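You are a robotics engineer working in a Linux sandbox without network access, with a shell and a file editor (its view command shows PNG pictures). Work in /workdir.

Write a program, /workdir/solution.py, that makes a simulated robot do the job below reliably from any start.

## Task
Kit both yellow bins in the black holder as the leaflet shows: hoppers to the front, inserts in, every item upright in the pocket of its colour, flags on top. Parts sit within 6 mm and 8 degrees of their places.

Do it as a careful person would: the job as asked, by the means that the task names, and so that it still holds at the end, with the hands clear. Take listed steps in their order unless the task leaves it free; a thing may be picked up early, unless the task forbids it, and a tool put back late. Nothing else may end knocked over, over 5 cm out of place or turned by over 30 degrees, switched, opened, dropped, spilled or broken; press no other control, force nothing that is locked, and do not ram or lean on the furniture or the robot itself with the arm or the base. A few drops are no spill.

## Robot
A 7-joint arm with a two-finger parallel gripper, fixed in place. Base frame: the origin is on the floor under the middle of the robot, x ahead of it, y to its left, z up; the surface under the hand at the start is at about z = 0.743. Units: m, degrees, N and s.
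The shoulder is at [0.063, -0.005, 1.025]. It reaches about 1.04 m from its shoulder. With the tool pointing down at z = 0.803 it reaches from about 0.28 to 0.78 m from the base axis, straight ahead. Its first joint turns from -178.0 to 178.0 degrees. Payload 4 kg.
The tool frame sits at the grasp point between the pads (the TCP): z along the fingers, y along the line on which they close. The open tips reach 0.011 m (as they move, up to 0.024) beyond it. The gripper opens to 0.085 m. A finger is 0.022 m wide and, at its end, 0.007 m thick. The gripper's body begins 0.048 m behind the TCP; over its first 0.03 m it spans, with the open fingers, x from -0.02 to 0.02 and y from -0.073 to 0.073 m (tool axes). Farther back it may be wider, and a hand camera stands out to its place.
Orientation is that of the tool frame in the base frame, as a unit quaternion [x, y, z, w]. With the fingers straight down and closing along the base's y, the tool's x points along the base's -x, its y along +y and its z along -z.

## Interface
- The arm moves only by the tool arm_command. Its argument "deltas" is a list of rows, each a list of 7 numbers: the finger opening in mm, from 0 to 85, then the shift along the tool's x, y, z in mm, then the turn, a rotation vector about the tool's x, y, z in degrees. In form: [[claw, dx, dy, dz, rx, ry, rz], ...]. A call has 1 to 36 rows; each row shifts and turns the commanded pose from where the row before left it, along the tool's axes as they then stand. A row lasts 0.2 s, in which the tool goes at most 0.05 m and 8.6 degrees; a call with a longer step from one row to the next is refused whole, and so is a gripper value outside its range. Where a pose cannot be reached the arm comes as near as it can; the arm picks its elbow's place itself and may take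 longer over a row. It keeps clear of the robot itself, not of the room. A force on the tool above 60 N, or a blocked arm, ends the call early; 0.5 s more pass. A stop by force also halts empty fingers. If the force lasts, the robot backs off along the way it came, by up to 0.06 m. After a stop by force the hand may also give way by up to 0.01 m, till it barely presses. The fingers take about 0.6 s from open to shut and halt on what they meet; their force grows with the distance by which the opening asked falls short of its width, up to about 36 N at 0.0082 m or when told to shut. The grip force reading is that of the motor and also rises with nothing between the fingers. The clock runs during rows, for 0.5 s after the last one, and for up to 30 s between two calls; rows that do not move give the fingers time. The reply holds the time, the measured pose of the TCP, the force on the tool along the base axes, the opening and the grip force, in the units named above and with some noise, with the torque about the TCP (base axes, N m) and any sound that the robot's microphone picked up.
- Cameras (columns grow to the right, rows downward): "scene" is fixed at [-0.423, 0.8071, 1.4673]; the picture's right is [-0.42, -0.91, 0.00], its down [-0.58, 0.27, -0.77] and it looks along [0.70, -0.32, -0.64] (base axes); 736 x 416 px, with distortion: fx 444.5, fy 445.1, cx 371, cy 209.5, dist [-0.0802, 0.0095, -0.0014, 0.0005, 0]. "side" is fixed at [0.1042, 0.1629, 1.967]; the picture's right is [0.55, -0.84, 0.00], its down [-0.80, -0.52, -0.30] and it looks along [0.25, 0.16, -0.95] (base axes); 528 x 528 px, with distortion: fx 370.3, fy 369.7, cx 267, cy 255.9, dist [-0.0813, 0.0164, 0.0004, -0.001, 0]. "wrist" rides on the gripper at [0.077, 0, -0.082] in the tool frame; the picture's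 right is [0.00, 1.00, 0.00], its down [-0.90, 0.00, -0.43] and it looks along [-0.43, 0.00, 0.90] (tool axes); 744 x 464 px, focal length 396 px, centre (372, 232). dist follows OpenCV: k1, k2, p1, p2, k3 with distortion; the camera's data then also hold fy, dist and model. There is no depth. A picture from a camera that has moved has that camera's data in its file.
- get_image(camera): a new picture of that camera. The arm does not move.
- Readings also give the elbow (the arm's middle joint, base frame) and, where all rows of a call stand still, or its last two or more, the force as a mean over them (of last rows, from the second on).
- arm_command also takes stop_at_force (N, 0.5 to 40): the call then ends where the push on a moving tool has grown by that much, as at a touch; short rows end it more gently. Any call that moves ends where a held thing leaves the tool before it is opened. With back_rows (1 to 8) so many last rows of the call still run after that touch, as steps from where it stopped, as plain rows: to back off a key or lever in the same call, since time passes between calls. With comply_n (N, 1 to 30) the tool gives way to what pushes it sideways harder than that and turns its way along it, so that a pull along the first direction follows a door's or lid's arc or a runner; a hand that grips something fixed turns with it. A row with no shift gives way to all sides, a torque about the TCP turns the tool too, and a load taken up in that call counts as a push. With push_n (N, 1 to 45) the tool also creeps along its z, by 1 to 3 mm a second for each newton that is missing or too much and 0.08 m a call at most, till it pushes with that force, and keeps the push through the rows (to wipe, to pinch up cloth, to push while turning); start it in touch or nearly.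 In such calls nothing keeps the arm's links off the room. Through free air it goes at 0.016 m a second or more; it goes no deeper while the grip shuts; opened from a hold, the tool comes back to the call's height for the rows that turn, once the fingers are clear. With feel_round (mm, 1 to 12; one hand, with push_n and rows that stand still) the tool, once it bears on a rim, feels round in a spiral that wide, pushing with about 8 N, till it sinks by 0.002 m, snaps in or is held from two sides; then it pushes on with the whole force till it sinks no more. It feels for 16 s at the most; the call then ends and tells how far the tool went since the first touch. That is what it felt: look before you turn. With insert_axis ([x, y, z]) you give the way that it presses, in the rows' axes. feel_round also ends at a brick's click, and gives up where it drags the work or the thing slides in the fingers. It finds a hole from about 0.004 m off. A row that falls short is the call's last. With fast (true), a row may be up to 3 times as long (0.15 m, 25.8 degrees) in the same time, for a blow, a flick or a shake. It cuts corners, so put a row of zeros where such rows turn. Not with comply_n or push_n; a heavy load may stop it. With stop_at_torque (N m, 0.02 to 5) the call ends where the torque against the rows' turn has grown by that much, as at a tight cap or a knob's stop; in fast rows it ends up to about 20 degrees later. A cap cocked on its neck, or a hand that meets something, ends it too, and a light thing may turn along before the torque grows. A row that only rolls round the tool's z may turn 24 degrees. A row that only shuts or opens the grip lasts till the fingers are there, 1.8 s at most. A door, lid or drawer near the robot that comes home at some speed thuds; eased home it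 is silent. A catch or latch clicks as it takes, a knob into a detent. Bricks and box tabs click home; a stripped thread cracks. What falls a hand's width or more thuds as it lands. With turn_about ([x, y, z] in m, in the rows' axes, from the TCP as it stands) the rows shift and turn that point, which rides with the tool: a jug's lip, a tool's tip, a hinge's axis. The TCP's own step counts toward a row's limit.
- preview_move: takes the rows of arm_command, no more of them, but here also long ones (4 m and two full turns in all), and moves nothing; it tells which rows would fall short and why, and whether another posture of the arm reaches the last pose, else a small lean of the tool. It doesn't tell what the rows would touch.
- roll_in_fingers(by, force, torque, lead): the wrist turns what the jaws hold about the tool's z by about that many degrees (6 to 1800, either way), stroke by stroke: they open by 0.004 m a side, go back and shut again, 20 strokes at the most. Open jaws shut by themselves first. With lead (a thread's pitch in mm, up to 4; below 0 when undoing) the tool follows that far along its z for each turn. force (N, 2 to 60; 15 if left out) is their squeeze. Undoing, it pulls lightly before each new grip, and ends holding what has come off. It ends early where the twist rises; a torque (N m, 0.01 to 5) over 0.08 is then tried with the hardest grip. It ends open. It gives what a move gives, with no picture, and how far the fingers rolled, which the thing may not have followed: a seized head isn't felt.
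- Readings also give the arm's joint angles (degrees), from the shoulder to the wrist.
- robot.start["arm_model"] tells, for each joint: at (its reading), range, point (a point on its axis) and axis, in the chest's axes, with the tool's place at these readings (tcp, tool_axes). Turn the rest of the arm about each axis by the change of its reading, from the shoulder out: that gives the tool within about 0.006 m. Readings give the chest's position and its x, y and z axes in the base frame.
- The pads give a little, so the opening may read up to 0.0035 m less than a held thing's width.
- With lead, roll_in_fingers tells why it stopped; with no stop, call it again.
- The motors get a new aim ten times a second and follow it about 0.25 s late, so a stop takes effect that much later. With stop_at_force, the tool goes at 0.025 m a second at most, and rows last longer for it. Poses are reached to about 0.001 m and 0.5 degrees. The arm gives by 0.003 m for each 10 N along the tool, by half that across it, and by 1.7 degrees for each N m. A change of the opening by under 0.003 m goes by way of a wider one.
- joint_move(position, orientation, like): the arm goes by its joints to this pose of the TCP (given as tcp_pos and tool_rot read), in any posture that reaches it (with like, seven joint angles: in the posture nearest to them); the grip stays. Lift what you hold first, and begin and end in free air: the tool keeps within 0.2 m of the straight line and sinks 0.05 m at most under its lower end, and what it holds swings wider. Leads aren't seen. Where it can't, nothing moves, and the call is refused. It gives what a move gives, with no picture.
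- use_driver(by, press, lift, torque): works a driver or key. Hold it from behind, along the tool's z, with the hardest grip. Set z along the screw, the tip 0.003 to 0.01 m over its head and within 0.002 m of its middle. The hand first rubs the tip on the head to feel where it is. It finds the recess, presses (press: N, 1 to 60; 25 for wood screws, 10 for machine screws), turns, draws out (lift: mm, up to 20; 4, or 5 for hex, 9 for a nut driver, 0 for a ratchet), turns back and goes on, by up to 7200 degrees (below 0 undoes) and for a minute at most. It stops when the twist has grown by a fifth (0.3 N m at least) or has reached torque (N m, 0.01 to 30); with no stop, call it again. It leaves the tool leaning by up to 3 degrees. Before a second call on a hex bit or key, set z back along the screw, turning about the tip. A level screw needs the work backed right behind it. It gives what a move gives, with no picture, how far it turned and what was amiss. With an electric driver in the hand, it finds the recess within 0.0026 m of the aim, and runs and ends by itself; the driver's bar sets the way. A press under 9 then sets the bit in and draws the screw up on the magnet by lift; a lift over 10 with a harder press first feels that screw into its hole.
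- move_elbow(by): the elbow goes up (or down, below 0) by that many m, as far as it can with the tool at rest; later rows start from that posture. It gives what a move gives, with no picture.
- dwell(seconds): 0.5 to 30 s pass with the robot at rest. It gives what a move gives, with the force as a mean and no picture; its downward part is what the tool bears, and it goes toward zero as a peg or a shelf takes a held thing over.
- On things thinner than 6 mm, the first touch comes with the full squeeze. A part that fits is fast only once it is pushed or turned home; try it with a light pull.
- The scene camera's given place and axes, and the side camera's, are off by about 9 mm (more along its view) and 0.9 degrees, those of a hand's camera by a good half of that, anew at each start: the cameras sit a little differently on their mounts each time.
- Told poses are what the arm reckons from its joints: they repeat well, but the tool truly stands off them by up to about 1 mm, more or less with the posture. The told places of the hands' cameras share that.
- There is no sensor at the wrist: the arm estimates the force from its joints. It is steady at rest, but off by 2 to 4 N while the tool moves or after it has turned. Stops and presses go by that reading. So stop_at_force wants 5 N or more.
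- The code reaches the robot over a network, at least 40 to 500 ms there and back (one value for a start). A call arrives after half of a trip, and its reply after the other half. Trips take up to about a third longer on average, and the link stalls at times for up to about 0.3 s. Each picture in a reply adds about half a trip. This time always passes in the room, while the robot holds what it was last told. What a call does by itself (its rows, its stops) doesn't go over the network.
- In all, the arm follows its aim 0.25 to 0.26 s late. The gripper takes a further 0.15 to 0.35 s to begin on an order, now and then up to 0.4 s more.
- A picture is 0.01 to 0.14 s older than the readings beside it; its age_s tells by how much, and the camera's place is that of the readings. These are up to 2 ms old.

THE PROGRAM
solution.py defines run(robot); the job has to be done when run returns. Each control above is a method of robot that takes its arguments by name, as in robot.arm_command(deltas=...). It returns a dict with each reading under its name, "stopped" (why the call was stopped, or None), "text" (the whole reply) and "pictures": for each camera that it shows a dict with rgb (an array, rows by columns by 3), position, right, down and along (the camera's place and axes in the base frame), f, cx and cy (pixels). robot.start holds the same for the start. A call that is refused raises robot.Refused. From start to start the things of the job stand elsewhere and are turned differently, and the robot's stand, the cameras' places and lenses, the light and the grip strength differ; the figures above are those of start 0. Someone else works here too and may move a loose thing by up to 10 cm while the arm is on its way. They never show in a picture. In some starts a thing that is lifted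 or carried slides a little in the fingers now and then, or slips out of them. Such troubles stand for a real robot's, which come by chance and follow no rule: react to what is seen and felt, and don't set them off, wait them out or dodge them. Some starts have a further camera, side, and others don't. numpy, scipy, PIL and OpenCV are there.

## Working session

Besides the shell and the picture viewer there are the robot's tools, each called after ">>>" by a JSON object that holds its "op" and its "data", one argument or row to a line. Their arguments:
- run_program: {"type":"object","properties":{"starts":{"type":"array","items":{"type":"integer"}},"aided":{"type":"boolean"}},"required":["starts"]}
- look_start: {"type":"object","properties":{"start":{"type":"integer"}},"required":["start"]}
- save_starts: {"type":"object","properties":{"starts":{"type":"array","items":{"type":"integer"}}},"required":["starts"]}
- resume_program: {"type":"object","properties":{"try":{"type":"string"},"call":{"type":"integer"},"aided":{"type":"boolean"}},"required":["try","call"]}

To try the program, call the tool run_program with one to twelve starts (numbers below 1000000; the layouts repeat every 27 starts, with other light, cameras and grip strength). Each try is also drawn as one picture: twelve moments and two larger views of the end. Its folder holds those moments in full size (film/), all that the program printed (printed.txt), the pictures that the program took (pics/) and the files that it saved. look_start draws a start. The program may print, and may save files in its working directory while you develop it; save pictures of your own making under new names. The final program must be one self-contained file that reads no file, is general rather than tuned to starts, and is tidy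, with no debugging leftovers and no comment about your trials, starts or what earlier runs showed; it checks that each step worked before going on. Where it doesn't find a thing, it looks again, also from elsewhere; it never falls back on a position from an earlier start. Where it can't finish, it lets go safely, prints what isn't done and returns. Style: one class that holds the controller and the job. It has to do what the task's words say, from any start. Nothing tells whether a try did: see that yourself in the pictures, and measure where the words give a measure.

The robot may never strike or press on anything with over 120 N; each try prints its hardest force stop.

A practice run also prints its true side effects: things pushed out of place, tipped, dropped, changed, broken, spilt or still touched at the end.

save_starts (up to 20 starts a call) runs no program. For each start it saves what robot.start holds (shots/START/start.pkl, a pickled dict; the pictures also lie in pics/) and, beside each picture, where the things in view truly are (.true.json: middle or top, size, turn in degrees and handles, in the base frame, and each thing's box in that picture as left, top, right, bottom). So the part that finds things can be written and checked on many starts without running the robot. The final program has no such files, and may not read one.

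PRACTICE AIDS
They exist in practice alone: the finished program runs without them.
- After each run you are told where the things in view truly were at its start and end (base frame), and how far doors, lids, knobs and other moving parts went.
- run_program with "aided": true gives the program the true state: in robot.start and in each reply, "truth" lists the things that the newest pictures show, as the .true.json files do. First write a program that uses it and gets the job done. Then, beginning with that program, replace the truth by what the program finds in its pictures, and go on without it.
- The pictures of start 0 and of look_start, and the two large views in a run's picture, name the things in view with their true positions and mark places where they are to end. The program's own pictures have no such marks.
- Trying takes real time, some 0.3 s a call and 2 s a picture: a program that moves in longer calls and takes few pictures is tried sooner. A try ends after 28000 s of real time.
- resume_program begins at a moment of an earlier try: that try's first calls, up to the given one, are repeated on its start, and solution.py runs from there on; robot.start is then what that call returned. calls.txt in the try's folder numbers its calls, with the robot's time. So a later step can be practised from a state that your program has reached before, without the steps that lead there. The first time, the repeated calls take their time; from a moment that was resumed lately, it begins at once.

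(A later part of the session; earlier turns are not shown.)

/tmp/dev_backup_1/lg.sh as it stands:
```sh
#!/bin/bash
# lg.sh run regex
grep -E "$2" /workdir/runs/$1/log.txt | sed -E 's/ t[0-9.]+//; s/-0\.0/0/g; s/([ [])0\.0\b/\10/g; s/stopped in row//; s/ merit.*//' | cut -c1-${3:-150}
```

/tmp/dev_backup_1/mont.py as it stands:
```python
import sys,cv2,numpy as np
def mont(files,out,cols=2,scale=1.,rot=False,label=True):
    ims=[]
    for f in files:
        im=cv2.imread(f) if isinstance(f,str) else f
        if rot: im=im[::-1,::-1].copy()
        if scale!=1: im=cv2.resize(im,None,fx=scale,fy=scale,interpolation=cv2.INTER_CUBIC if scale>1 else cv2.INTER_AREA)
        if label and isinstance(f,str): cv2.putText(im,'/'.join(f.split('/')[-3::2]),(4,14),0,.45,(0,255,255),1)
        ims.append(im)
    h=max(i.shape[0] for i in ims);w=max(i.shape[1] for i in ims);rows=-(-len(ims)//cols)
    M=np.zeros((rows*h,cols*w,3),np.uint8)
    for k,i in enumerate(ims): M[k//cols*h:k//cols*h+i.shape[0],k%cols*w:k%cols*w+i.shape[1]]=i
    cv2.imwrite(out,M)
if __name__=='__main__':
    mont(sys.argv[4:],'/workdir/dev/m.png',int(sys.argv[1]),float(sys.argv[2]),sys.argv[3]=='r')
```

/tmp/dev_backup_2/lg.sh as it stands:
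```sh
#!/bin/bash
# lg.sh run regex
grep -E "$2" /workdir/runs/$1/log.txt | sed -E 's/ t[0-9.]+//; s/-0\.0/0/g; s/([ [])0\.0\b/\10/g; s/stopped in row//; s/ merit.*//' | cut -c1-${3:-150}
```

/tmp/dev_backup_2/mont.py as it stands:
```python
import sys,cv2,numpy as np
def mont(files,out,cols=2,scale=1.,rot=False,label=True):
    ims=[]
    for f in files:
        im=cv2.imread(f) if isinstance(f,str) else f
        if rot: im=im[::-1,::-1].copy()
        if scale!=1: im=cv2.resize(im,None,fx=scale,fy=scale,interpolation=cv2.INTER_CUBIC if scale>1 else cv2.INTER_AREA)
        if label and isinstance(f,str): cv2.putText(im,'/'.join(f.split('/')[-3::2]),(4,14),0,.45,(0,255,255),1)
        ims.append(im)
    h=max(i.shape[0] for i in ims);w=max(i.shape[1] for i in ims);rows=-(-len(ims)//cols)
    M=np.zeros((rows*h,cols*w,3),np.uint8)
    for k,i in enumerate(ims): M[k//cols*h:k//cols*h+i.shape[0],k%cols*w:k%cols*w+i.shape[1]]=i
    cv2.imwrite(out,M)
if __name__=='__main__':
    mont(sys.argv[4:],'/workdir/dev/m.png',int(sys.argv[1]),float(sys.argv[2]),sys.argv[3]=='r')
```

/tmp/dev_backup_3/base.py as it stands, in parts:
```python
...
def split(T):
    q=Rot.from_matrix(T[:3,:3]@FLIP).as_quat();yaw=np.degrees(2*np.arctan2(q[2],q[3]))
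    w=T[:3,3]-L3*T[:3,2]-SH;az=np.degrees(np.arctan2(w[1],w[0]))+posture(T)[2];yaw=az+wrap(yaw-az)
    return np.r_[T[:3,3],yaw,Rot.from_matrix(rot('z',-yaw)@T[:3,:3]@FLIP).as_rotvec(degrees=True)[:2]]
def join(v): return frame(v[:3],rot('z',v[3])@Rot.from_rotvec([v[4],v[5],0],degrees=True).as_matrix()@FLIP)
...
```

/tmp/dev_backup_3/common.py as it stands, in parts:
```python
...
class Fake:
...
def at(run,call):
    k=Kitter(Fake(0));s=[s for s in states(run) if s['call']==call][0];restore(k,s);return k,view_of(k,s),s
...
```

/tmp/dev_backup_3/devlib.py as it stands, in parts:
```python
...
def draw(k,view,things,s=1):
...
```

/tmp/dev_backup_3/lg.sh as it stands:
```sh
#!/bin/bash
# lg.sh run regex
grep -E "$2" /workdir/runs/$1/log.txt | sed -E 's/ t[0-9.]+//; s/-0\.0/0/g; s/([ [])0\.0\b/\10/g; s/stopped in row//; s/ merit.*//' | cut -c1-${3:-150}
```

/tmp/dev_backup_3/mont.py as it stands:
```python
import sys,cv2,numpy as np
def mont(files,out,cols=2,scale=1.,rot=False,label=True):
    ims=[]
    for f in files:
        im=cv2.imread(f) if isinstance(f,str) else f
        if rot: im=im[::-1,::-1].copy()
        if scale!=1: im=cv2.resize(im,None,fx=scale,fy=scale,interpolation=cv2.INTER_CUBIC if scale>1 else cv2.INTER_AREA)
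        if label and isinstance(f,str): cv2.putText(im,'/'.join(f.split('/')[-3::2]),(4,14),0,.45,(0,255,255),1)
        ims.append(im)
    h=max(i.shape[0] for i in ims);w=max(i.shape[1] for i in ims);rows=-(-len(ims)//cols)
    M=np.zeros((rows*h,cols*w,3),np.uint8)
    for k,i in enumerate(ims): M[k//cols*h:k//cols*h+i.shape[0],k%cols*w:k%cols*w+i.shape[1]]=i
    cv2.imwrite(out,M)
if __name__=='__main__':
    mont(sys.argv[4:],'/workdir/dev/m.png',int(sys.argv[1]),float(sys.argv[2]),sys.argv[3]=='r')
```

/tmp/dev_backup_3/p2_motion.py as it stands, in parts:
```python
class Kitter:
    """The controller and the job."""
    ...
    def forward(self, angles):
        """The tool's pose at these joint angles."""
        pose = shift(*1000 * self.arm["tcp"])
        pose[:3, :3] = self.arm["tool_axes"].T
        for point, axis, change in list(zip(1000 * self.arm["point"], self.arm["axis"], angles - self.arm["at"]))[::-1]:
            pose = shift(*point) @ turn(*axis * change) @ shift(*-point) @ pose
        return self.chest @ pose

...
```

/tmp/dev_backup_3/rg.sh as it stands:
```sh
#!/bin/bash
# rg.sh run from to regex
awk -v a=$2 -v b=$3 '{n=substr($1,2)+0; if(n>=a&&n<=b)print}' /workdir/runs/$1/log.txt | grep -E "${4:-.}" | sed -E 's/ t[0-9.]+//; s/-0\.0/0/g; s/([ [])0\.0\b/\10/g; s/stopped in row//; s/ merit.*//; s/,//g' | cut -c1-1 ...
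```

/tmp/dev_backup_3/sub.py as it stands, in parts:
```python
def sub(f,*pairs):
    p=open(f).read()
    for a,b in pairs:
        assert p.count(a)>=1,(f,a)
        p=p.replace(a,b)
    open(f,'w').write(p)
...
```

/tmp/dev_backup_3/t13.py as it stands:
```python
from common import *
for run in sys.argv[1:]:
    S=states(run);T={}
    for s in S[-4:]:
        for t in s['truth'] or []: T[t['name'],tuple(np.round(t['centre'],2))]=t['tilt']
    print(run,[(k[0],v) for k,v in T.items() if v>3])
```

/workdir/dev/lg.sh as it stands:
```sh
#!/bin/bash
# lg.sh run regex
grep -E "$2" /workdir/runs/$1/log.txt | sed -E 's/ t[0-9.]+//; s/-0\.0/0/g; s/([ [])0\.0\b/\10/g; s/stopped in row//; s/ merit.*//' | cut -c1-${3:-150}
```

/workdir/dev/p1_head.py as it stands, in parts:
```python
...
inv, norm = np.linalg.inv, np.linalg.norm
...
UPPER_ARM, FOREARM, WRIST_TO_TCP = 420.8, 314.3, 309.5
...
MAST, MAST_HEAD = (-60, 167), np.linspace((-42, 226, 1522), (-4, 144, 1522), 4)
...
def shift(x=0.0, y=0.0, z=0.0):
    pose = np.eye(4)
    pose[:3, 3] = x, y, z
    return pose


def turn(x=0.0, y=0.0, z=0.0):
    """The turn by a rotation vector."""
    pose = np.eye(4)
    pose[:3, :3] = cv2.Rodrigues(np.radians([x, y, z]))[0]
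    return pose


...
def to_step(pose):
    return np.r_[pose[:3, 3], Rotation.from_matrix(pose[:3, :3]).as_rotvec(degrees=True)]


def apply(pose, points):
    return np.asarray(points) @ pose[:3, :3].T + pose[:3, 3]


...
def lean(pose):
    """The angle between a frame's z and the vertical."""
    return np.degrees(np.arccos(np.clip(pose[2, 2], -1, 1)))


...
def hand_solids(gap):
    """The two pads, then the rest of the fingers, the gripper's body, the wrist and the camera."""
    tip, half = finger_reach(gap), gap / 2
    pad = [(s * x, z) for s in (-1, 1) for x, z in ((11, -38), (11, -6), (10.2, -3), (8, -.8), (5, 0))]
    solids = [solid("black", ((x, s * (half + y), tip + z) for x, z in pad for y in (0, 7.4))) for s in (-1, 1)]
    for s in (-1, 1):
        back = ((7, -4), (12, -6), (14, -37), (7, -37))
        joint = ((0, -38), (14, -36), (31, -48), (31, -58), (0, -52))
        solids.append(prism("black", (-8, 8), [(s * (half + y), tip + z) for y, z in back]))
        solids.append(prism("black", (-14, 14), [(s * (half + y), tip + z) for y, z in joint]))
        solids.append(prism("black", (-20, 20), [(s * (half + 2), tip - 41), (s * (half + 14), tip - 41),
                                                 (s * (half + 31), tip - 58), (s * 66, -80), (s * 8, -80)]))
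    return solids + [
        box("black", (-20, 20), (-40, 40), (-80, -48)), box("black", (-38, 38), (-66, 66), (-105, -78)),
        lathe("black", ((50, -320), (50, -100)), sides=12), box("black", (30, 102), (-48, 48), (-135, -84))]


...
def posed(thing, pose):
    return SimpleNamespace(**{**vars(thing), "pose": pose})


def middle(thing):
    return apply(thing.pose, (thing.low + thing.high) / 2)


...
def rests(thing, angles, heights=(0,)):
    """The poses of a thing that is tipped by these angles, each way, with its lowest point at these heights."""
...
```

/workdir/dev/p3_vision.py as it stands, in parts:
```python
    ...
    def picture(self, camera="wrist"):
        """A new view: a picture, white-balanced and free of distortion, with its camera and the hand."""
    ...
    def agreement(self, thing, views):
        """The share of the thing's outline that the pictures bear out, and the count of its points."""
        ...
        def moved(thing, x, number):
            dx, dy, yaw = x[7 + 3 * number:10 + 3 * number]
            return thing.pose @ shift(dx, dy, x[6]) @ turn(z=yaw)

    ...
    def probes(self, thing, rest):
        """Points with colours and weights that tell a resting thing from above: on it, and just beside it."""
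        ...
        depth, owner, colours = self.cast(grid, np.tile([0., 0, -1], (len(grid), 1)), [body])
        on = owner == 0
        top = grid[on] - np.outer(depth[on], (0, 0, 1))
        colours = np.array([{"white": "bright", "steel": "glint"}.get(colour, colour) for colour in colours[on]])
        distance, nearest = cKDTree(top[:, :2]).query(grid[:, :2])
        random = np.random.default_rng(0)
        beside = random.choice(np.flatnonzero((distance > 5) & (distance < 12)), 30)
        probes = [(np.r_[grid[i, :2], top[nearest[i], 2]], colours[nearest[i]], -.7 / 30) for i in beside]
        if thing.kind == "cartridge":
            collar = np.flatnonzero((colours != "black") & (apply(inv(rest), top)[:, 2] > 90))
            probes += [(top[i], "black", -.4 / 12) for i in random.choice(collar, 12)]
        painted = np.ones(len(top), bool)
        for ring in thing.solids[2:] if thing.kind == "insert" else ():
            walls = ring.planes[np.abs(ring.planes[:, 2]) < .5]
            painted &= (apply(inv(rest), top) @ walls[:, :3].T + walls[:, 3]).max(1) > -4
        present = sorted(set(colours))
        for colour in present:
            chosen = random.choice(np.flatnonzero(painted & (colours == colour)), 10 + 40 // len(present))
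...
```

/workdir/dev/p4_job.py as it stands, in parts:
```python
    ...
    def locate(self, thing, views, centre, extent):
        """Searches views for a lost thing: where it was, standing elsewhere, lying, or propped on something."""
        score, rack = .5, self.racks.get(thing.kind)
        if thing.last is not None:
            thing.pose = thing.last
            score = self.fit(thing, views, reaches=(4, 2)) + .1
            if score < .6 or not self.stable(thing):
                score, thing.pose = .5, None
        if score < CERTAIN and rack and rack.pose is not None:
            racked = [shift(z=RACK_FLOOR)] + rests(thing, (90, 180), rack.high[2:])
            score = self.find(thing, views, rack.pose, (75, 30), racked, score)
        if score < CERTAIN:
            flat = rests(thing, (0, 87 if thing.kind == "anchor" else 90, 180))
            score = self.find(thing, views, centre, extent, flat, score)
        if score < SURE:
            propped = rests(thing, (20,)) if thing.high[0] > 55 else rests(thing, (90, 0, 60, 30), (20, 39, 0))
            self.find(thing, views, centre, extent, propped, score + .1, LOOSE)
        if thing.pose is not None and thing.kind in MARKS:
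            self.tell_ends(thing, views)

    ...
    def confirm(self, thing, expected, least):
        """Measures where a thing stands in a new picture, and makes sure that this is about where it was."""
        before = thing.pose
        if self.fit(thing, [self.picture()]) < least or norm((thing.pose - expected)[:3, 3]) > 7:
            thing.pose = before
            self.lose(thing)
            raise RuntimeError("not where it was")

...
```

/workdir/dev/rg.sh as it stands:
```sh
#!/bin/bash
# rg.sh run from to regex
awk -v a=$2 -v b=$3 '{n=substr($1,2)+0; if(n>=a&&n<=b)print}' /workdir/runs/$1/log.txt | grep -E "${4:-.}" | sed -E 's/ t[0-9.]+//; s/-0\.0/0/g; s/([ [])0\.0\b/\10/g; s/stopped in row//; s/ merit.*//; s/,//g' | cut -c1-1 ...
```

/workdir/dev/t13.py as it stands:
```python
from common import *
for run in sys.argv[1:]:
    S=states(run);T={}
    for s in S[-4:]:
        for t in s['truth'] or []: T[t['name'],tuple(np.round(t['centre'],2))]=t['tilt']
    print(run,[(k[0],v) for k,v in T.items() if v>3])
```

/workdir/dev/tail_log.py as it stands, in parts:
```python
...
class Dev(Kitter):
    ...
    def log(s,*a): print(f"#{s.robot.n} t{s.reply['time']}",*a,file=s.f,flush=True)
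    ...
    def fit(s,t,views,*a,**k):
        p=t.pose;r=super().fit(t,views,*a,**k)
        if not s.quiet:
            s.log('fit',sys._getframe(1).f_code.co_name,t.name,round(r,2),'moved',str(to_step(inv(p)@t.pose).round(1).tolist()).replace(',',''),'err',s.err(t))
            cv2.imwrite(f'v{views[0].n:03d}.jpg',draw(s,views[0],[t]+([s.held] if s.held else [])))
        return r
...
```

```bash
cd /workdir/dev && for s in 5 9 12 17; do echo == $s; python3 t13.py 019_start$s | cut -c1-400; done; cat mkdrop.py; cat common.py; cat devlib.py
```

```text
== 5
019_start5 [('kit flag', 90), ('floor anchor', 87)]
== 9
019_start9 [('floor anchor', 87)]
== 12
019_start12 [('threadlocker bottle', 90)]
== 17
019_start17 []
# mkdrop.py "start:idx/mode,idx/mode" ... -> tail_drop.py ; idx into parts (0,1 bins 2,3 inserts 4 purple 5 teal 6 red 7 blue 8 green 9 black 10,11 anchors 12 white 13 orange 14 brown 15 pink 16,17 flags)
# modes: l = at top of lift with sideways motion, m = midway, p = over the place
import sys,pickle
D={}
for a in sys.argv[1:]:
    n,r=a.split(':');key=tuple(pickle.load(open(f'../shots/{n}/start.pkl','rb'))['joint angles'])
    D[key]={int(x.split('/')[0]):x.split('/')[1] for x in r.split(',')}
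s=open('tail_log.py').read()
s=s.replace("def run(robot):",f'''DROPS={D!r}
class Drop(Dev):
    def __init__(s,robot):
        super().__init__(robot);j=np.array(robot.start['joint angles']);s.drops=dict(next((v for k,v in DROPS.items() if np.abs(j-k).max()<.35),{{}}))
    def deliver(s,t):
        if not hasattr(s,'only'): s.only=list(s.drops)
        i=[p is t for p in s.parts].index(True)
        if i<4 or i in s.only or not s.only: super().deliver(t)
        t.done=True
    def put(s,t,place):
        i=[p is t for p in s.parts].index(True);mode=s.drops.pop(i,None)
        if mode:
            way=(place.above-s.tool)[:3,3]*(1,1,0);d=way/norm(way)
            if mode=='m': s.move(shift(*d*min(90,norm(way)/3))@s.tool)
            if mode=='p': s.travel(place.above)
            v=(s.tool[:3,:3].T@d*(4 if mode=='p' else 14)).tolist();s.log('INJECT',t.name,mode)
            s.read(s.robot.arm_command(deltas=[[s.gap,*v,0,0,0]]+[[s.opening+8,*v,0,3,0]]*4)|{{'finger_gap':1}})
            s.read(s.robot.arm_command(deltas=[[s.gap,0,0,0,0,0,0]]*5))
        return super().put(t,place)
def run(robot):''').replace("k=Dev(Spy","k=Drop(Spy")
open('tail_drop.py','w').write(s)
import sys,pickle,time,os
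exec(''.join(open(f).read() for f in('p1_head.py','p2_motion.py','p3_vision.py','p4_job.py','devlib.py') if os.path.exists(f)))
from mont import mont
np.set_printoptions(suppress=True,linewidth=200)
class Fake:
    def __init__(s,n): s.start=pickle.load(open(f'../shots/{n}/start.pkl','rb'))
    def get_image(s,camera): return {'pictures':{camera:s.next}}
def set_truth(k,tr):
    for t,d in zip(ORDER(k),tr):
        t.pose=shift(d['centre'][0]*1000,d['centre'][1]*1000,d['foot_top_z'][0]*1000)@turn(z=d['yaw'])
        if t.kind=='bin': t.pose=t.pose@turn(z=180)@shift(y=11.5)
    k.flags[1].pose=k.flags[0].pose@shift(-80);k.racks['flag'].pose=k.flags[0].pose@shift(-40,0,-6);k.racks['anchor'].pose=k.items[6].pose@turn(z=1)@shift(30,0,-6)
def load(n):
    r=Fake(n);k=Kitter(r);V=[]
    if n==9:
        D=pickle.load(open('../runs/005_start9/views.pkl','rb'));x=np.load('../runs/005_start9/he.npy');k.correction['wrist']=to_pose(np.r_[x[:3]*1000,np.degrees(x[3:6])])
        for d in D: d['pic']=d
    else: D=pickle.load(open(f'../runs/006_start{n}/views.pkl','rb'))
    k.grey['wrist']=k.bench_grey(np.vstack([d['pic']['rgb'] for d in D[:9]]).astype(np.float32))
    for d in D: r.next=d['pic'];V.append(k.picture())
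    return r,k,V,D[0]['truth']

import glob,json
def states(run):
    f=open(f'../runs/{run}/states.pkl','rb');S=[]
    while True:
        try: S.append(pickle.load(f))
        except EOFError: break
    F=sorted(x for x in glob.glob(f'../runs/{run}/pics/*.png') if not os.path.basename(x).startswith('000_'));F.sort(key=lambda x:int(os.path.basename(x).split('_')[0]))
    for s,x in zip(S,F): s['file']=x
    return S
def restore(k,s):
    for t,p in zip(k.things,s['poses']): t.pose=p
    k.correction=dict(s['correction']);k.table=s['table'];k.grey=dict(s['grey'])
    k.bench=s.get('bench')
    for t,d,l in zip(k.things,s.get('done',[]),s.get('lasts',[])): t.done=d;t.last=l
    if 'tool' in s: k.tool=s['tool'];k.opening=k.gap=s['opening'];k.grip=s['grip'];k.held=s['held'] and k.things[s['held']]
def view_of(k,s):
    d=json.load(open(s['file'][:-3]+'json'));d['rgb']=cv2.imread(s['file'])[:,:,::-1];k.robot.next=d;k.opening=s['opening'];k.tool=s['tool'];return k.picture(s['camera'])
def at(run,call):
    k=Kitter(Fake(0));s=[s for s in states(run) if s['call']==call][0];restore(k,s);return k,view_of(k,s),s
def surveyed(run):
    """Kitter after the survey, its views, and the truth."""
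    k=Kitter(Fake(int(run.split('start')[1])%27));D=pickle.load(open(f'../runs/{run}/survey.pkl','rb'));restore(k,D)
    n=int([l for l in open(f'../runs/{run}/log.txt') if 'SURVEY' in l][0].split()[0][1:])
    S=[s for s in states(run) if s['call']<=n];V=[view_of(k,s) for s in S];return k,V,S[0]['truth']
def why(k,t,p,g,gap):
    tool=p@g
    if k.joints(tool) is None: return 'J'
    h=k.hand(tool,gap)
    if apply(tool,h.wire)[:,2].min()<k.table+1.5: return 'table'
    if k.distance(h,[posed(t,p)],1)<1: return 'self'
    for o in k.known(t):
        if k.distance(h,[o])<1: return o.name
    return 'ok' if k.access(t,p,g,gap) else 'up'
ORDER=lambda k:[k.inserts[0],k.bins[0],k.items[3],k.items[2],k.items[0],k.items[1],k.items[4],k.items[5],k.flags[0],k.inserts[1],k.bins[1],k.items[10],k.items[11],k.items[6],k.items[7],k.items[8]]
def true_err(k,thing,truth):
    if not truth or thing.pose is None: return None
    names={'bin':'kit bin','insert':'pocket insert','anchor':'floor anchor','red flag':'kit flag','blue can':'chain spray can','red cartridge':'grease cartridge','purple bottle':'threadlocker bottle','teal bottle':'oil bottle','green carton':'sensor carton','black carton':'fuse carton','brown carton':'safety pin carton','pink carton':'shim carton','white cartridge':'resin cartridge'}
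    n=names.get(thing.kind) or names.get(thing.name);c=apply(thing.pose,(thing.low+thing.high)/2)
    ts=[t for t in truth if t['name']==n]
    if not ts: return None
    t=min(ts,key=lambda t:norm(np.array(t['centre'])*1000-c))
    dy=bearing(thing.pose[:2,0])-t['yaw']+(180 if thing.kind=='bin' else 0);dy=0 if thing.kind in RADIUS else wrap(dy) if thing.kind in('bin','insert') else wrap(2*dy)/2
    return np.r_[c-np.array(t['centre'])*1000,dy,lean(thing.pose),t['tilt']].round(1).tolist()
def draw(k,view,things,s=1):
    im=np.clip(view.rgb*140,0,255).astype(np.uint8)[:,:,::-1];im=cv2.resize(im,None,fx=s,fy=s,interpolation=cv2.INTER_CUBIC)
    for t in things:
        if t.pose is None: continue
        m=k.edges(t,view,3)
        for p,w,d in zip(k.pixels(view,apply(inv(k.eye(view))@t.pose,m.points)),m.weight,m.miss):
            cv2.circle(im,tuple(((p+.5)*s*16-8).astype(int).tolist()),12,(0,255,0) if w>.3 and abs(d)<1.5 else (255,0,255),-1,cv2.LINE_AA,4)
    return im
```

```bash
cd /workdir/dev && ./rg.sh 019_start15 187 195; ./rg.sh 019_start15 140 167 'find|LOSE|SAY' | tail -30; ./lg.sh 019_start5 'PICK|LOSE|SLIP|DRAG|SAY|SURVEY|rror' | sed -n 6,70p; ./lg.sh 019_start9 'PICK|LOSE|SLIP|DRAG|SAY|SURVEY|rror' | sed -n 6,50p
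```

```text
#187 fit put steel anchor 0.8 moved [-0.2 0.1 0 0 0 0] err [-0.7 0.7 0.5 0 0 0]
#187 PICK red flag tilt 0 at [-0.  0.] w 44 depth 0 z 52 lean 0 final True
#188 fingers 62 62.2 0.1 
#190 fit confirm red flag 0.85 moved [-0.1 0.8 0 0 0 1.0] err [-0.6 0 0.6 0.6 0 0]
#191 move pick True  [0.6 -0.5 0.9 0.5 0.1 0] F [2.2 -0.9 -0.3] 62.2
#192 fit confirm red flag 0.93 moved [-0.1 0.3 0 0 0 -0.3] err [-0.4 0.3 0.6 0.3 0 0]
#193 move pick True  [0.2 0.1 -0.4 -0.3 -0.1 0.1] F [0.8 -1.0 1.2] 62.2
#194 fit confirm red flag 0 moved [0 0 0 0 0 0] err [-0.4 0.3 0.6 0.3 0 0]
#194 LOSE confirm red flag [-0.4 0.3 0.6 0.3 0 0]
#194 SAY red flag: not where it was
#195 move withdraw True  [0.1 -0.6 0.1 0.1 0.2 0] F [-1.1 -0.4 1.4] 62.2
#157 find steel anchor None 
#157 find steel anchor None 
#157 find steel anchor None 
#167 find steel anchor 0.65 [-1.7 2.7 0.4 0 0 0]
#167 find steel anchor 0.65 [-1.7 2.7 0.4 0 0 0]
#167 find steel anchor 0.75 [-1.7 2.7 0.4 0 0 0]
#81 SLIP white insert None tool [ 295.  481. 1021.] []
#81 SAY white insert: slipped out of the fingers
#91 PICK white insert tilt 0 at [-0.  0.] w 18 depth 0 z 116 lean 0 final True
#111 PICK blue insert tilt 10 at [-1.  0.] w 22 depth 0 z 117 lean 0 final True
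#131 PICK blue can tilt 0 at [0. 0.] w 39 depth 0 z 117 lean 0 final True
#143 LOSE read blue can [61.0 19.9 162.7 0 12.0 0]
#144 SLIP blue can None tool [ 390.  320. 1019.] [('chain spray can', [0.28, 0.389, 0.76], 90)]
#144 SAY blue can: slipped out of the fingers
#154 PICK blue can tilt 45 at [14. -0.] w 39 depth 7 z 107 lean 90 final False
#175 PICK blue can tilt 0 at [0. 0.] w 39 depth 0 z 117 lean 0 final True
#195 PICK steel anchor tilt 0 at [0. 0.] w 12 depth 0 z 139 lean 0 final True
#207 LOSE read steel anchor [36.2 17.9 157.0 0 12.2 0]
#208 SLIP steel anchor None tool [ 570.  -26. 1041.] [('floor anchor', [0.617, 0.009, 0.75], 87)]
#208 SAY steel anchor: slipped out of the fingers
#218 SAY steel anchor: no way to take it
#218 PICK red flag tilt 0 at [0. 0.] w 6 depth 0 z 50 lean 0 final True
#231 LOSE read red flag [-0.2 -145.1 155.1 -1.1 12.0 0]
#232 SLIP red flag None tool [420. 357. 950.] [('kit flag', [0.252, 0.546, 0.761], 180), ('floor anchor', [0.617, 0.009, 0.75], 87)]
#232 SAY red flag: slipped out of the fingers
#242 DRAG red flag [-70.   1.   0.] [251. 547. 760.]
#248 LOSE drag red flag [-1.0 0.9 -1.4 0.1 180.0 180.0]
#257 PICK red flag tilt 70 at [ 0. 20.] w 44 depth 2.5 z 36 lean 90 final False
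#277 PICK red flag tilt 45 at [ -0. -18.] w 44 depth 2.5 z 47 lean 90 final False
#280 LOSE confirm red flag [-0.4 0.1 -0.4 0.1 90.0 90.0]
#280 SAY red flag: not where it was
#294 PICK red flag tilt 45 at [ -0. -18.] w 44 depth 2.5 z 47 lean 90 final False
#297 LOSE confirm red flag [-0.4 0.5 -0.4 0.2 90.0 90.0]
#297 SAY red flag: not where it was
#311 PICK red flag tilt 45 at [ -0. -18.] w 44 depth 2.5 z 47 lean 90 final False
#314 LOSE confirm red flag [-0.5 0.4 -0.4 0.6 90.0 90.0]
#314 SAY red flag: not where it was
#327 PICK red flag tilt 45 at [ -0. -18.] w 44 depth 2.5 z 47 lean 90 final False
#330 LOSE confirm red flag [-0.5 0.4 -0.4 0.4 90.0 90.0]
#330 SAY red flag: not where it was
#343 PICK red flag tilt 45 at [ -0. -18.] w 44 depth 2.5 z 47 lean 90 final False
#346 LOSE confirm red flag [-0.5 0.5 -0.4 0.4 90.0 90.0]
#346 SAY red flag: not where it was
#360 PICK red flag tilt 45 at [ -0. -18.] w 44 depth 2.5 z 47 lean 90 final False
#363 LOSE confirm red flag [-0.5 0.5 -0.4 0.3 90.0 90.0]
#363 SAY red flag: not where it was
#373 SAY Both kits are complete.
#104 PICK black carton tilt 0 at [-0. -0.] w 28 depth 0 z 111 lean 0 final True
#116 LOSE read black carton [-10.0 -58.7 162.1 0.1 11.7 0]
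#117 SLIP black carton None tool [ 382.  156. 1012.] [('fuse carton', [0.366, 0.281, 0.76], 90)]
#117 SAY black carton: slipped out of the fingers
#127 PICK black carton tilt -60 at [11.  0.] w 28 depth 12 z 64 lean 90 final False
#147 PICK black carton tilt 0 at [-0. -0.] w 28 depth 0 z 111 lean 0 final True
#167 PICK steel anchor tilt 0 at [0. 0.] w 12 depth 0 z 139 lean 0 final True
#179 LOSE read steel anchor [47.2 48.2 159.1 0 11.9 0]
#180 SLIP steel anchor None tool [ 395. -235. 1043.] [('floor anchor', [0.425, -0.277, 0.75], 87)]
#180 SAY steel anchor: slipped out of the fingers
#190 PICK steel anchor tilt -45 at [-20.  -0.] w 12 depth 2.5 z 68 lean 87 final False
#193 LOSE confirm steel anchor [-0.6 2.5 0.7 0 87.0 87.0]
#193 SAY steel anchor: not where it was
#203 PICK steel anchor tilt -45 at [20.  0.] w 12 depth 2.5 z 68 lean 87 final False
#206 LOSE confirm steel anchor [-0.5 2.4 0.7 0 87.0 87.0]
#206 SAY steel anchor: not where it was
#216 PICK steel anchor tilt -45 at [-20.  -0.] w 12 depth 2.5 z 68 lean 87 final False
#219 LOSE confirm steel anchor [-0.4 2.5 0.7 0 87.0 87.0]
#219 SAY steel anchor: not where it was
#229 PICK steel anchor tilt -45 at [20.  0.] w 12 depth 2.5 z 68 lean 87 final False
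#232 LOSE confirm steel anchor [-0.6 2.4 0.7 0 87.0 87.0]
#232 SAY steel anchor: not where it was
#242 PICK steel anchor tilt -45 at [-20.  -0.] w 12 depth 2.5 z 68 lean 87 final False
#245 LOSE confirm steel anchor [-0.8 2.0 0.7 0 87.0 87.0]
#245 SAY steel anchor: not where it was
#255 PICK steel anchor tilt -45 at [20.  0.] w 12 depth 2.5 z 68 lean 87 final False
#258 LOSE confirm steel anchor [-0.4 2.1 0.7 0 87.0 87.0]
#258 SAY steel anchor: not where it was
#268 PICK steel anchor tilt -45 at [-20.  -0.] w 12 depth 2.5 z 68 lean 87 final False
#271 LOSE confirm steel anchor [-0.6 2.5 0.7 0 87.0 87.0]
#271 SAY steel anchor: not where it was
#281 PICK steel anchor tilt -45 at [-20.  -0.] w 12 depth 2.5 z 68 lean 87 final False
#284 LOSE confirm steel anchor [-0.3 2.3 0.7 0 87.0 87.0]
#284 SAY steel anchor: not where it was
#294 PICK green flag tilt 0 at [0. 0.] w 6 depth 0 z 50 lean 0 final True
#306 LOSE read green flag 
#307 SLIP green flag None tool [595. 151. 957.] [('floor anchor', [0.425, -0.277, 0.75], 87)]
#307 SAY green flag: slipped out of the fingers
#317 PICK green flag tilt 70 at [ 0. 20.] w 44 depth 2.5 z 36 lean 90 final False
#337 PICK green flag tilt 45 at [ 0. 18.] w 44 depth 2.5 z 47 lean 90 final False
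#340 LOSE confirm green flag 
#340 SAY green flag: not where it was
#350 PICK green flag tilt 45 at [ 0. 18.] w 44 depth 2.5 z 47 lean 90 final False
#353 LOSE confirm green flag 
#353 SAY green flag: not where it was
```

```bash
cd /workdir/dev && cat > t17.py <<'E'
from common import *
ims=[]
for run,call in (('019_start15',194),('019_start5',280),('019_start9',193),('019_start9',340),('019_start9',206)):
    k,v,s=at(run,call)
    name=[l for l in open(f'../runs/{run}/log.txt') if l.startswith(f'#{call} ') and 'LOSE' in l][0].split()[4:6]
    for t in k.things:
        if t.name==' '.join(name) and t.pose is not None and not t.done:
            p=t.pose;a=k.agreement(t,[v]);r=k.fit(t,[v]);print(run,call,t.name,a,r,to_step(inv(p)@t.pose).round(1));t.pose=p
            cv2.imwrite(f'/tmp/c{len(ims)}.png',draw(k,v,[t]));ims.append(f'/tmp/c{len(ims)}.png')
print(' '.join(ims))
E
python3 t17.py; python3 mont.py 3 0.6 n /tmp/c?.png
```

```text
019_start15 194 red flag (0.0, 0) 0.0 [-0.  0.  0.  0. -0. -0.]
019_start5 280 red flag (0.0, 0) 0.0 [ 0. -0.  0. -0. -0.  0.]
019_start9 193 steel anchor (np.float64(0.2222222222222222), 4) 0.2857142857142857 [ 0.3  1.4 -0.8  0.7 -0.2 -0. ]
019_start9 340 green flag (0.0, 0) 0.0 [ 0.  0.  0.  0. -0. -0.]
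019_start9 206 steel anchor (np.float64(0.4), 5) 0.2857142857142857 [-0.4 -1.5  0.1 -0.7  0.2 -0. ]
/tmp/c0.png /tmp/c1.png /tmp/c2.png /tmp/c3.png /tmp/c4.png
```

View /workdir/dev/m.png

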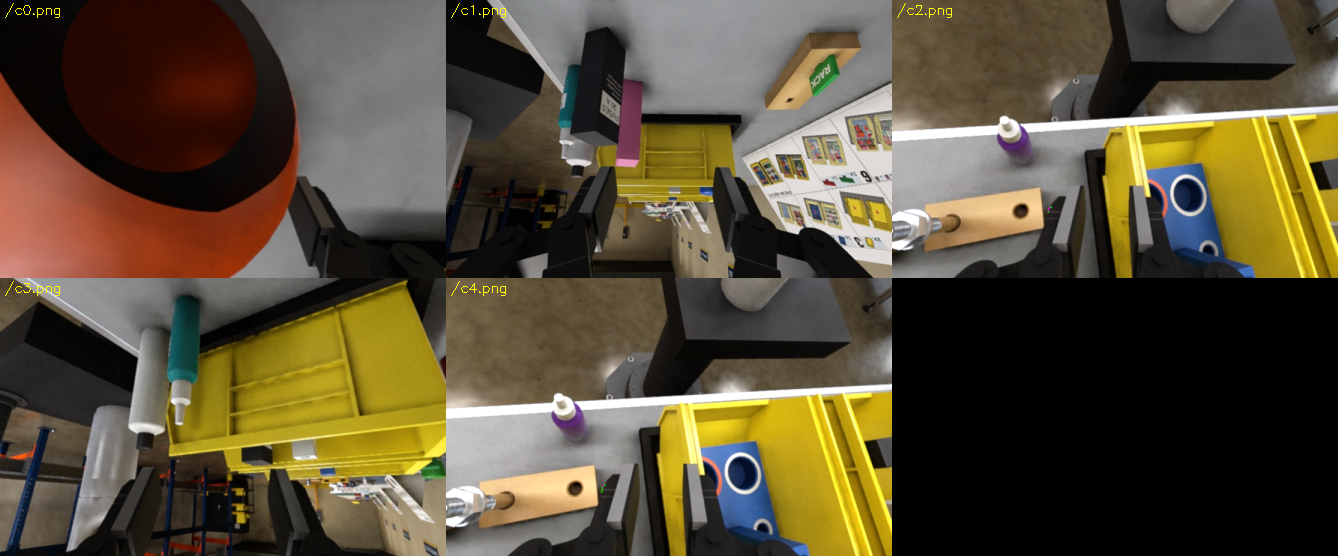

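```bash
cd /workdir/dev && cat sub.py t10.py t11.py && python3 - <<'E'
from sub import *
sub('p4_job.py','''        before = thing.pose
        if self.fit(thing, [self.picture()]) < least or norm((thing.pose - expected)[:3, 3]) > 7:
            thing.pose = before''','''        before, views = thing.pose, [self.picture()]
        if self.agreement(thing, views)[1] < 30:
            return
        if self.fit(thing, views) < least or norm(middle(thing) - middle(posed(thing, expected))) > 7:
            thing.pose = before''')
sub('p4_job.py','"""Measures where a thing stands in a new picture, and makes sure that this is about where it was."""','"""Measures where a thing stands, if a new picture shows it, and makes sure that it hasn\'t been moved."""')
sub('p3_vision.py','''        if thing.kind == "cartridge":
            collar''','''        if thing.kind == "cartridge" and lean(rest) < 135:
            collar''')
sub('p1_head.py','(-48, 48), (-135, -84))]','(-48, 48), (-135, -80))]')
E
cat > t18.py <<'E'
from common import *
k=Kitter(Fake(0))
for t in k.things:
    rack=k.racks.get(t.kind)
    P=rests(t,(0,87 if t.kind=='anchor' else 90,180))+(rests(t,(20,)) if t.high[0]>55 else rests(t,(90,0,60,30),(20,39,0)))+(rests(t,(90,180),rack.high[2:]) if rack else [])
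    bad=0
    for r in P:
        try: k.probes(t,r)
        except Exception as e: bad+=1;print(t.name,round(lean(r)),e)
    print(t.name,len(P),bad)
E
python3 t18.py
```

```text
def sub(f,*pairs):
    p=open(f).read()
    for a,b in pairs:
        assert p.count(a)>=1,(f,a)
        p=p.replace(a,b)
    open(f,'w').write(p)
def between(f,a,b,new):
    p=open(f).read();i=p.index(a);j=p.index(b,i) if b else len(p)
    open(f,'w').write(p[:i]+new+p[j:])
# offline planning over surveyed runs
from common import *
def dry(k):
    out=[];k.holder.done=True
    if 0: k.bench = np.vstack([apply(thing.pose, thing.wire[thing.wire[:, 2] < 5]) for thing in k.known()])
    for t in k.parts:
        if t.pose is None: out.append(t.name+':MISSING')
        for _ in range(4):
            if t.pose is None: break
            p=k.route(t);it=k.hindrance(t,p)
            if it: p=k.plan(it,k.stages(it))
            if not p: out.append(t.name+':NONE'+(' '+it.name if it else ''));break
            m=it or t;m.pose=p.goal.pose;m.staged=True
            out.append(('' if p.goal.final else f'[{m.name}->{apply(inv(k.holder.pose),m.pose[:3,3]).round()[:2]}]')+str(p.tilt)+('(%d,%d)'%tuple(p.grip[:2,3]) if m.kind=='bin' else 'w%d'%p.width if m.kind=='flag' else ''))
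            if p.goal.final: break
        t.pose=t.parent.pose@t.seat;t.done=True
    return out
if __name__=='__main__':
  for run in sys.argv[1:]:
    k=Kitter(Fake(0));restore(k,pickle.load(open(f'layouts/{run}.pkl' if run.isdigit() else f'../runs/{run}/survey.pkl','rb')));t0=time.time()
    print(run,*dry(k),round(time.time()-t0),'s')
from common import *
def chain(k,t):
    out=[];t0=time.time()
    for _ in range(5):
        p=k.route(t)
        if not p: out.append('NONE');break
        t.pose=p.goal.pose;out.append(f"t{p.tilt}d{p.depth}z{p.grip[2,3]:.0f}"+('' if p.goal.final else f"->{'LIE' if lean(t.pose)>45 else 'UP'}"))
        if p.goal.final: break
    return out+[f'{time.time()-t0:.0f}s']
if __name__=='__main__':
  for run in sys.argv[1:]:
    k=Kitter(Fake(0));restore(k,pickle.load(open(f'../runs/{run}/end.pkl','rb')))
    for t in k.parts:
        if t.done: continue
        if t.pose is None: print(run,t.name,'lost');continue
        print(run,t.name,'mid',apply(inv(k.holder.pose),middle(t)).round(),'lean',round(lean(t.pose)),'axis',round(bearing((inv(k.holder.pose)@t.pose)[:2,2])),*chain(k,t),flush=True)
black holder 10 0
white leaflet 10 0
green can 15 0
wood flag rack 10 0
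wood anchor rack 25 0
yellow bin 10 0
yellow bin 10 0
white insert 10 0
blue insert 10 0
purple bottle 15 0
teal bottle 15 0
red cartridge 180 a cannot be empty unless no samples are taken
red cartridge 15 1
blue can 15 0
green carton 25 0
black carton 25 0
steel anchor 17 0
steel anchor 17 0
white cartridge 180 a cannot be empty unless no samples are taken
white cartridge 15 1
orange can 15 0
brown carton 25 0
pink carton 25 0
red flag 28 0
green flag 28 0Traceback (most recent call last):
  File "<stdin>", line 2, in <module>
  File "/workdir/dev/sub.py", line 3, in sub
    for a,b in pairs:
        ^^^
ValueError: too many values to unpack (expected 2)
```

```bash
cd /workdir/dev && python3 - <<'E'
from sub import *
sub('p4_job.py',('''        before = thing.pose
        if self.fit(thing, [self.picture()]) < least or norm((thing.pose - expected)[:3, 3]) > 7:
            thing.pose = before''','''        before, views = thing.pose, [self.picture()]
        if self.agreement(thing, views)[1] < 30:
            return
        if self.fit(thing, views) < least or norm(middle(thing) - middle(posed(thing, expected))) > 7:
            thing.pose = before'''),
('"""Measures where a thing stands in a new picture, and makes sure that this is about where it was."""','"""Measures where a thing stands, if a new picture shows it, and makes sure that it hasn\'t been moved."""'),
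('''rests(thing, (0, 87 if thing.kind == "anchor" else 90, 180))''','''rests(thing, {"anchor": (0, 87), "flag": (0, 90, 180)}.get(thing.kind, (0, 90)))'''))
sub('p1_head.py',('(-48, 48), (-135, -84))]','(-48, 48), (-135, -80))]'))
E
ls layouts | wc -l; (python3 t10.py 0 1 2 3 4 5 6 7 8 9 10 11 12 13 > /tmp/a.txt &  python3 t10.py 14 15 16 17 18 19 20 21 22 23 24 25 26 > /tmp/b.txt; wait); cat /tmp/a.txt /tmp/b.txt | cut -c1-260; python3 t11.py 019_start5
```

```text
27
0 0(-65,-12) -20(65,-12) 0 0 0 0 0 0 0 [black carton->[-310.   65.]]30 0 0 0 0 0 0 0 0w6 20w6 44 s
1 0(65,-12) 20(-65,-11) 0 0 0 0 0 0 0 0 0 0 0 20 0 0 0w6 0w6 28 s
2 0(65,-12) [red cartridge->[ 20. 175.]]0 45(0,115) 0 0 0 0 0 0 0 0 0 0 0 0 0 0 0w6 0w6 61 s
3 [black carton->[-445. -100.]]0 10(65,-45) 10(-65,-45) 0 0 0 0 0 0 0 0 0 0 0 0 0 0 20w6 30w6 42 s
4 [black carton->[-50. 200.]]0 0(65,-12) 0(-65,-12) 0 0 0 0 0 0 0 0 0 0 0 0 0 0 10w6 20w6 30 s
5 0(65,-12) 30(0,115) 0 10 0 0 0 0 0 0 0 0 0 10 0 0 0w6 0w6 39 s
6 20(65,-113) [red cartridge->[ 70. 190.]]0 0(65,-12) 0 0 0 0 0 0 [green carton->[385.  40.]]0 0 45 0 0 0 0 0 0 10w6 20w6 39 s
7 [blue can->[-120.  205.]]0 0(-65,-12) 20(-65,-79) 0 0 0 0 0 0 0 0 0 0 0 0 10 0 10w6 20w6 31 s
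8 [white cartridge->[-25. 200.]]0 0(65,-12) [green carton->[ 85. 210.]]0 0(-65,-12) 0 0 0 0 0 0 0 30 0 0 0 0 0 0 0w6 0w6 23 s
9 0(65,-12) 0(65,-12) 0 0 0 0 0 20 0 0 0 0 0 10 0 0 0w6 0w6 27 s
10 0(65,-12) [blue can->[-60. 205.]]0 20(0,115) 0 0 0 0 0 0 0 0 0 0 0 10 0 0 0w6 0w6 30 s
11 0(65,-12) [red cartridge->[340. -35.]]0 30(-65,-113) 0 10 0 0 0 20 0 20 0 0 0 0 10 0 0w6 0w6 37 s
12 0(65,-12) 20(0,115) 0 10 0 0 0 0 0 [black carton->[-380.  145.]]20 0 0 0 0 0 0 0 0w6 10w6 35 s
13 0(65,-12) [yellow bin->[510.   0.]]45(-65,-113) 10(-65,-45) 0 0 0 0 0 0 0 0 0 0 0 0 [brown carton->[130. 190.]]10 0 0 0w6 0w6 40 s
14 0(65,-12) 20(-65,-11) 0 10 0 0 0 0 10 10 0 0 0 20 0 0 0w44 0w6 27 s
15 0(65,-46) 0(-65,-46) 0 0 0 0 0 0 0 0 0 0 0 10 0 0 0w6 0w6 27 s
16 [white cartridge->[-20. 195.]]0 0(65,-12) 10(-65,-45) 0 0 0 0 10 10 0 0 0 0 0 0 0 0 0w6 10w6 28 s
17 10(65,-45) 10(-65,-79) 0 0 0 0 10 0 -10 [black carton->[-30. 200.]]10 0 0 0 0 0 0 0 10w6 20w6 22 s
18 10(65,-11) 10(-65,-45) 0 0 0 0 0 0 0 30 0 0 0 0 0 0 10w6 20w6 27 s
19 20(65,-11) 0(-65,-12) 0 0 0 0 0 30 0 0 0 0 0 30 0 0 0w6 10w6 25 s
20 [white cartridge->[-330. -120.]]0 0(65,-12) 20(65,21) 0 0 0 0 0 0 0 20 0 0 0 0 0 0 0w6 0w6 34 s
21 0(65,-12) [yellow bin->[ 86. -11.]]30(34,115) 0(-65,-12) 0 10 0 0 0 0 10 0 0 0 0 0 0 0 0w44 0w6 31 s
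22 0(65,-12) [red cartridge->[ -0. 200.]]0 10(-65,-11) 0 0 0 0 0 10 0 0 0 0 0 0 0 0 0w6 10w6 17 s
23 0(-65,-12) 10(-65,-45) 0 0 0 0 0 0 0 [black carton->[-85. 200.]]0 0 0 0 0 20 10 0 0w6 10w6 22 s
24 0(65,-46) 0(-65,-12) 0 0 0 0 0 0 0 0 0 0 0 0 0 0 20w6 30w6 19 s
25 0(65,22) 20(-65,-45) 0 0 0 0 0 0 -10 0 0 0 0 0 0 0 0w6 0w6 26 s
26 [black carton->[-310. -120.]]0 20(65,-45) 10(-65,-45) 0 0 0 0 0 0 0 0 0 0 0 0 0 0 20w6 30w6 51 s
```

```bash
cd /workdir/dev && cat > t19.py <<'E'
from common import *
import re
k=Kitter(Fake(15))
def pts(a):
    a=np.array(a,float);out=[]
    for j in (3,5):
        p=np.r_[1000*k.arm['point'][j],1]
        for point,axis,ch in list(zip(1000*k.arm['point'],k.arm['axis'],a-k.arm['at']))[:j][::-1]:
            p=shift(*point)@turn(*axis*ch)@shift(*-point)@p
        out.append((k.chest@p)[:3])
    return out
def d(a):
    t=k.forward(np.array(a,float));w=apply(t,(0,0,-WRIST_TO_TCP));e=k.shoulder+UPPER_ARM*np.array([np.cos(np.radians(a[0]))*np.sin(np.radians(a[1])),np.sin(np.radians(a[0]))*np.sin(np.radians(a[1])),np.cos(np.radians(a[1]))])
    L=np.vstack([np.linspace(e,x,30) for x in (k.shoulder,w)])
    return round(norm(L[:,:2]-MAST,axis=1).min()),round(norm(L[:,None]-MAST_HEAD,axis=2).min())
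seen=set()
for f in sorted(glob.glob('../runs/01[3-9]*/log.txt')):
    for l in open(f):
        if 'REFUSED joint' in l:
            a,b=[tuple(eval(x)) for x in re.findall(r'\[.*?\]',l)]
            for x,tag in((a,'ok '),(b,'REF')):
                if x[0]>80 and (x[:4],tag) not in seen: seen.add((x[:4],tag));print(f[8:20],tag,x[:4],d(x))
E
python3 t19.py | sort -k2,2 -s | head -70
```

```text
014_start4/l REF (100.0, 7.0, 0.0, 88.0) (89, 96)
014_start4/l REF (90.0, 13.0, 2.0, 84.0) (122, 113)
014_start4/l REF (90.0, 10.0, 1.0, 82.0) (121, 107)
014_start4/l REF (90.0, 8.0, 1.0, 80.0) (121, 101)
014_start4/l REF (90.0, 5.0, 0.0, 78.0) (119, 90)
014_start4/l REF (93.0, 11.0, 1.0, 85.0) (112, 107)
014_start4/l REF (93.0, 10.0, 2.0, 82.0) (114, 104)
014_start4/l REF (93.0, 8.0, 1.0, 81.0) (113, 98)
014_start4/l REF (93.0, 5.0, 0.0, 78.0) (111, 85)
014_start4/l REF (91.0, 13.0, 4.0, 84.0) (122, 113)
014_start4/l REF (91.0, 11.0, 3.0, 82.0) (121, 109)
014_start4/l REF (91.0, 8.0, 2.0, 80.0) (120, 101)
014_start4/l REF (91.0, 5.0, 0.0, 78.0) (117, 89)
016_start9/l REF (112.0, -31.0, 0.0, 128.0) (115, 186)
016_start9/l REF (94.0, -6.0, -0.0, 94.0) (107, 89)
016_start9/l REF (94.0, 5.0, 0.0, 78.0) (107, 83)
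016_start9/l REF (100.0, -18.0, -2.0, 109.0) (78, 106)
016_start9/l REF (100.0, -8.0, -1.0, 96.0) (84, 80)
016_start9/l REF (100.0, 5.0, 0.0, 78.0) (89, 74)
016_start9/l REF (105.0, -29.0, -2.0, 125.0) (105, 170)
016_start9/l REF (98.0, -19.0, -3.0, 110.0) (79, 109)
016_start9/l REF (98.0, -9.0, -2.0, 96.0) (86, 78)
016_start9/l REF (98.0, 5.0, 0.0, 78.0) (95, 77)
019_start15/ REF (99.0, 29.0, 0.0, 56.0) (92, 140)
019_start15/ REF (86.0, 12.0, -1.0, 72.0) (130, 108)
019_start15/ REF (86.0, 5.0, 0.0, 78.0) (131, 98)
019_start15/ REF (96.0, 13.0, -1.0, 71.0) (100, 94)
019_start15/ REF (96.0, 5.0, 0.0, 78.0) (101, 80)
019_start15/ REF (97.0, 26.0, -1.0, 59.0) (99, 131)
019_start15/ REF (97.0, 20.0, -1.0, 64.0) (98, 110)
019_start15/ REF (95.0, 12.0, -1.0, 72.0) (103, 93)
019_start15/ REF (95.0, 5.0, 0.0, 78.0) (104, 81)
019_start15/ REF (99.0, 30.0, 0.0, 55.0) (92, 144)
019_start15/ REF (90.0, 13.0, 0.0, 71.0) (120, 104)
019_start15/ REF (97.0, 22.0, -0.0, 63.0) (99, 117)
019_start15/ REF (96.0, 13.0, -0.0, 71.0) (102, 94)
019_start15/ REF (97.0, 27.0, -1.0, 59.0) (99, 135)
019_start15/ REF (97.0, 20.0, -0.0, 65.0) (99, 111)
019_start15/ REF (97.0, 13.0, -0.0, 70.0) (98, 92)
019_start15/ REF (97.0, 5.0, 0.0, 78.0) (98, 78)
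019_start15/ REF (92.0, 5.0, 0.0, 78.0) (114, 87)
019_start15/ REF (97.0, 21.0, -1.0, 63.0) (98, 113)
019_start15/ REF (95.0, 12.0, -1.0, 71.0) (103, 92)
019_start15/ REF (97.0, 26.0, -2.0, 59.0) (99, 131)
019_start15/ REF (95.0, 12.0, -2.0, 72.0) (102, 93)
019_start5/l REF (93.0, 27.0, -38.0, 77.0) (99, 140)
019_start5/l REF (90.0, 13.0, -12.0, 77.0) (102, 101)
019_start5/l REF (91.0, 25.0, -32.0, 76.0) (104, 135)
019_start5/l REF (91.0, 19.0, -21.0, 76.0) (98, 115)
019_start5/l REF (91.0, 13.0, -12.0, 77.0) (99, 100)
019_start5/l REF (90.0, 24.0, -28.0, 75.0) (108, 133)
019_start5/l REF (91.0, 11.0, -9.0, 77.0) (102, 96)
019_start5/l REF (93.0, 28.0, -38.0, 77.0) (103, 144)
019_start5/l REF (91.0, 19.0, -21.0, 77.0) (98, 115)
019_start5/l REF (91.0, 13.0, -11.0, 77.0) (101, 101)
019_start5/l REF (91.0, 19.0, -20.0, 76.0) (99, 115)
019_start5/l REF (91.0, 24.0, -28.0, 75.0) (105, 131)
019_start5/l REF (91.0, 18.0, -19.0, 76.0) (98, 112)
014_start4/l ok  (89.0, 14.0, 5.0, 82.0) (128, 116)
016_start9/l ok  (94.0, -26.0, -4.0, 120.0) (100, 147)
016_start9/l ok  (94.0, -28.0, -5.0, 123.0) (104, 161)
019_start15/ ok  (89.0, 25.0, -3.0, 60.0) (123, 138)
019_start15/ ok  (94.0, 21.0, -3.0, 63.0) (107, 117)
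019_start15/ ok  (95.0, 25.0, -3.0, 60.0) (105, 130)
019_start15/ ok  (94.0, 20.0, -4.0, 65.0) (106, 114)
019_start15/ ok  (81.0, 21.0, 0.0, 64.0) (145, 136)
019_start15/ ok  (93.0, 27.0, -0.0, 58.0) (111, 141)
019_start15/ ok  (94.0, 21.0, -2.0, 63.0) (107, 117)
019_start15/ ok  (96.0, 25.0, -1.0, 60.0) (102, 129)
019_start15/ ok  (85.0, 14.0, -4.0, 70.0) (130, 112)
```

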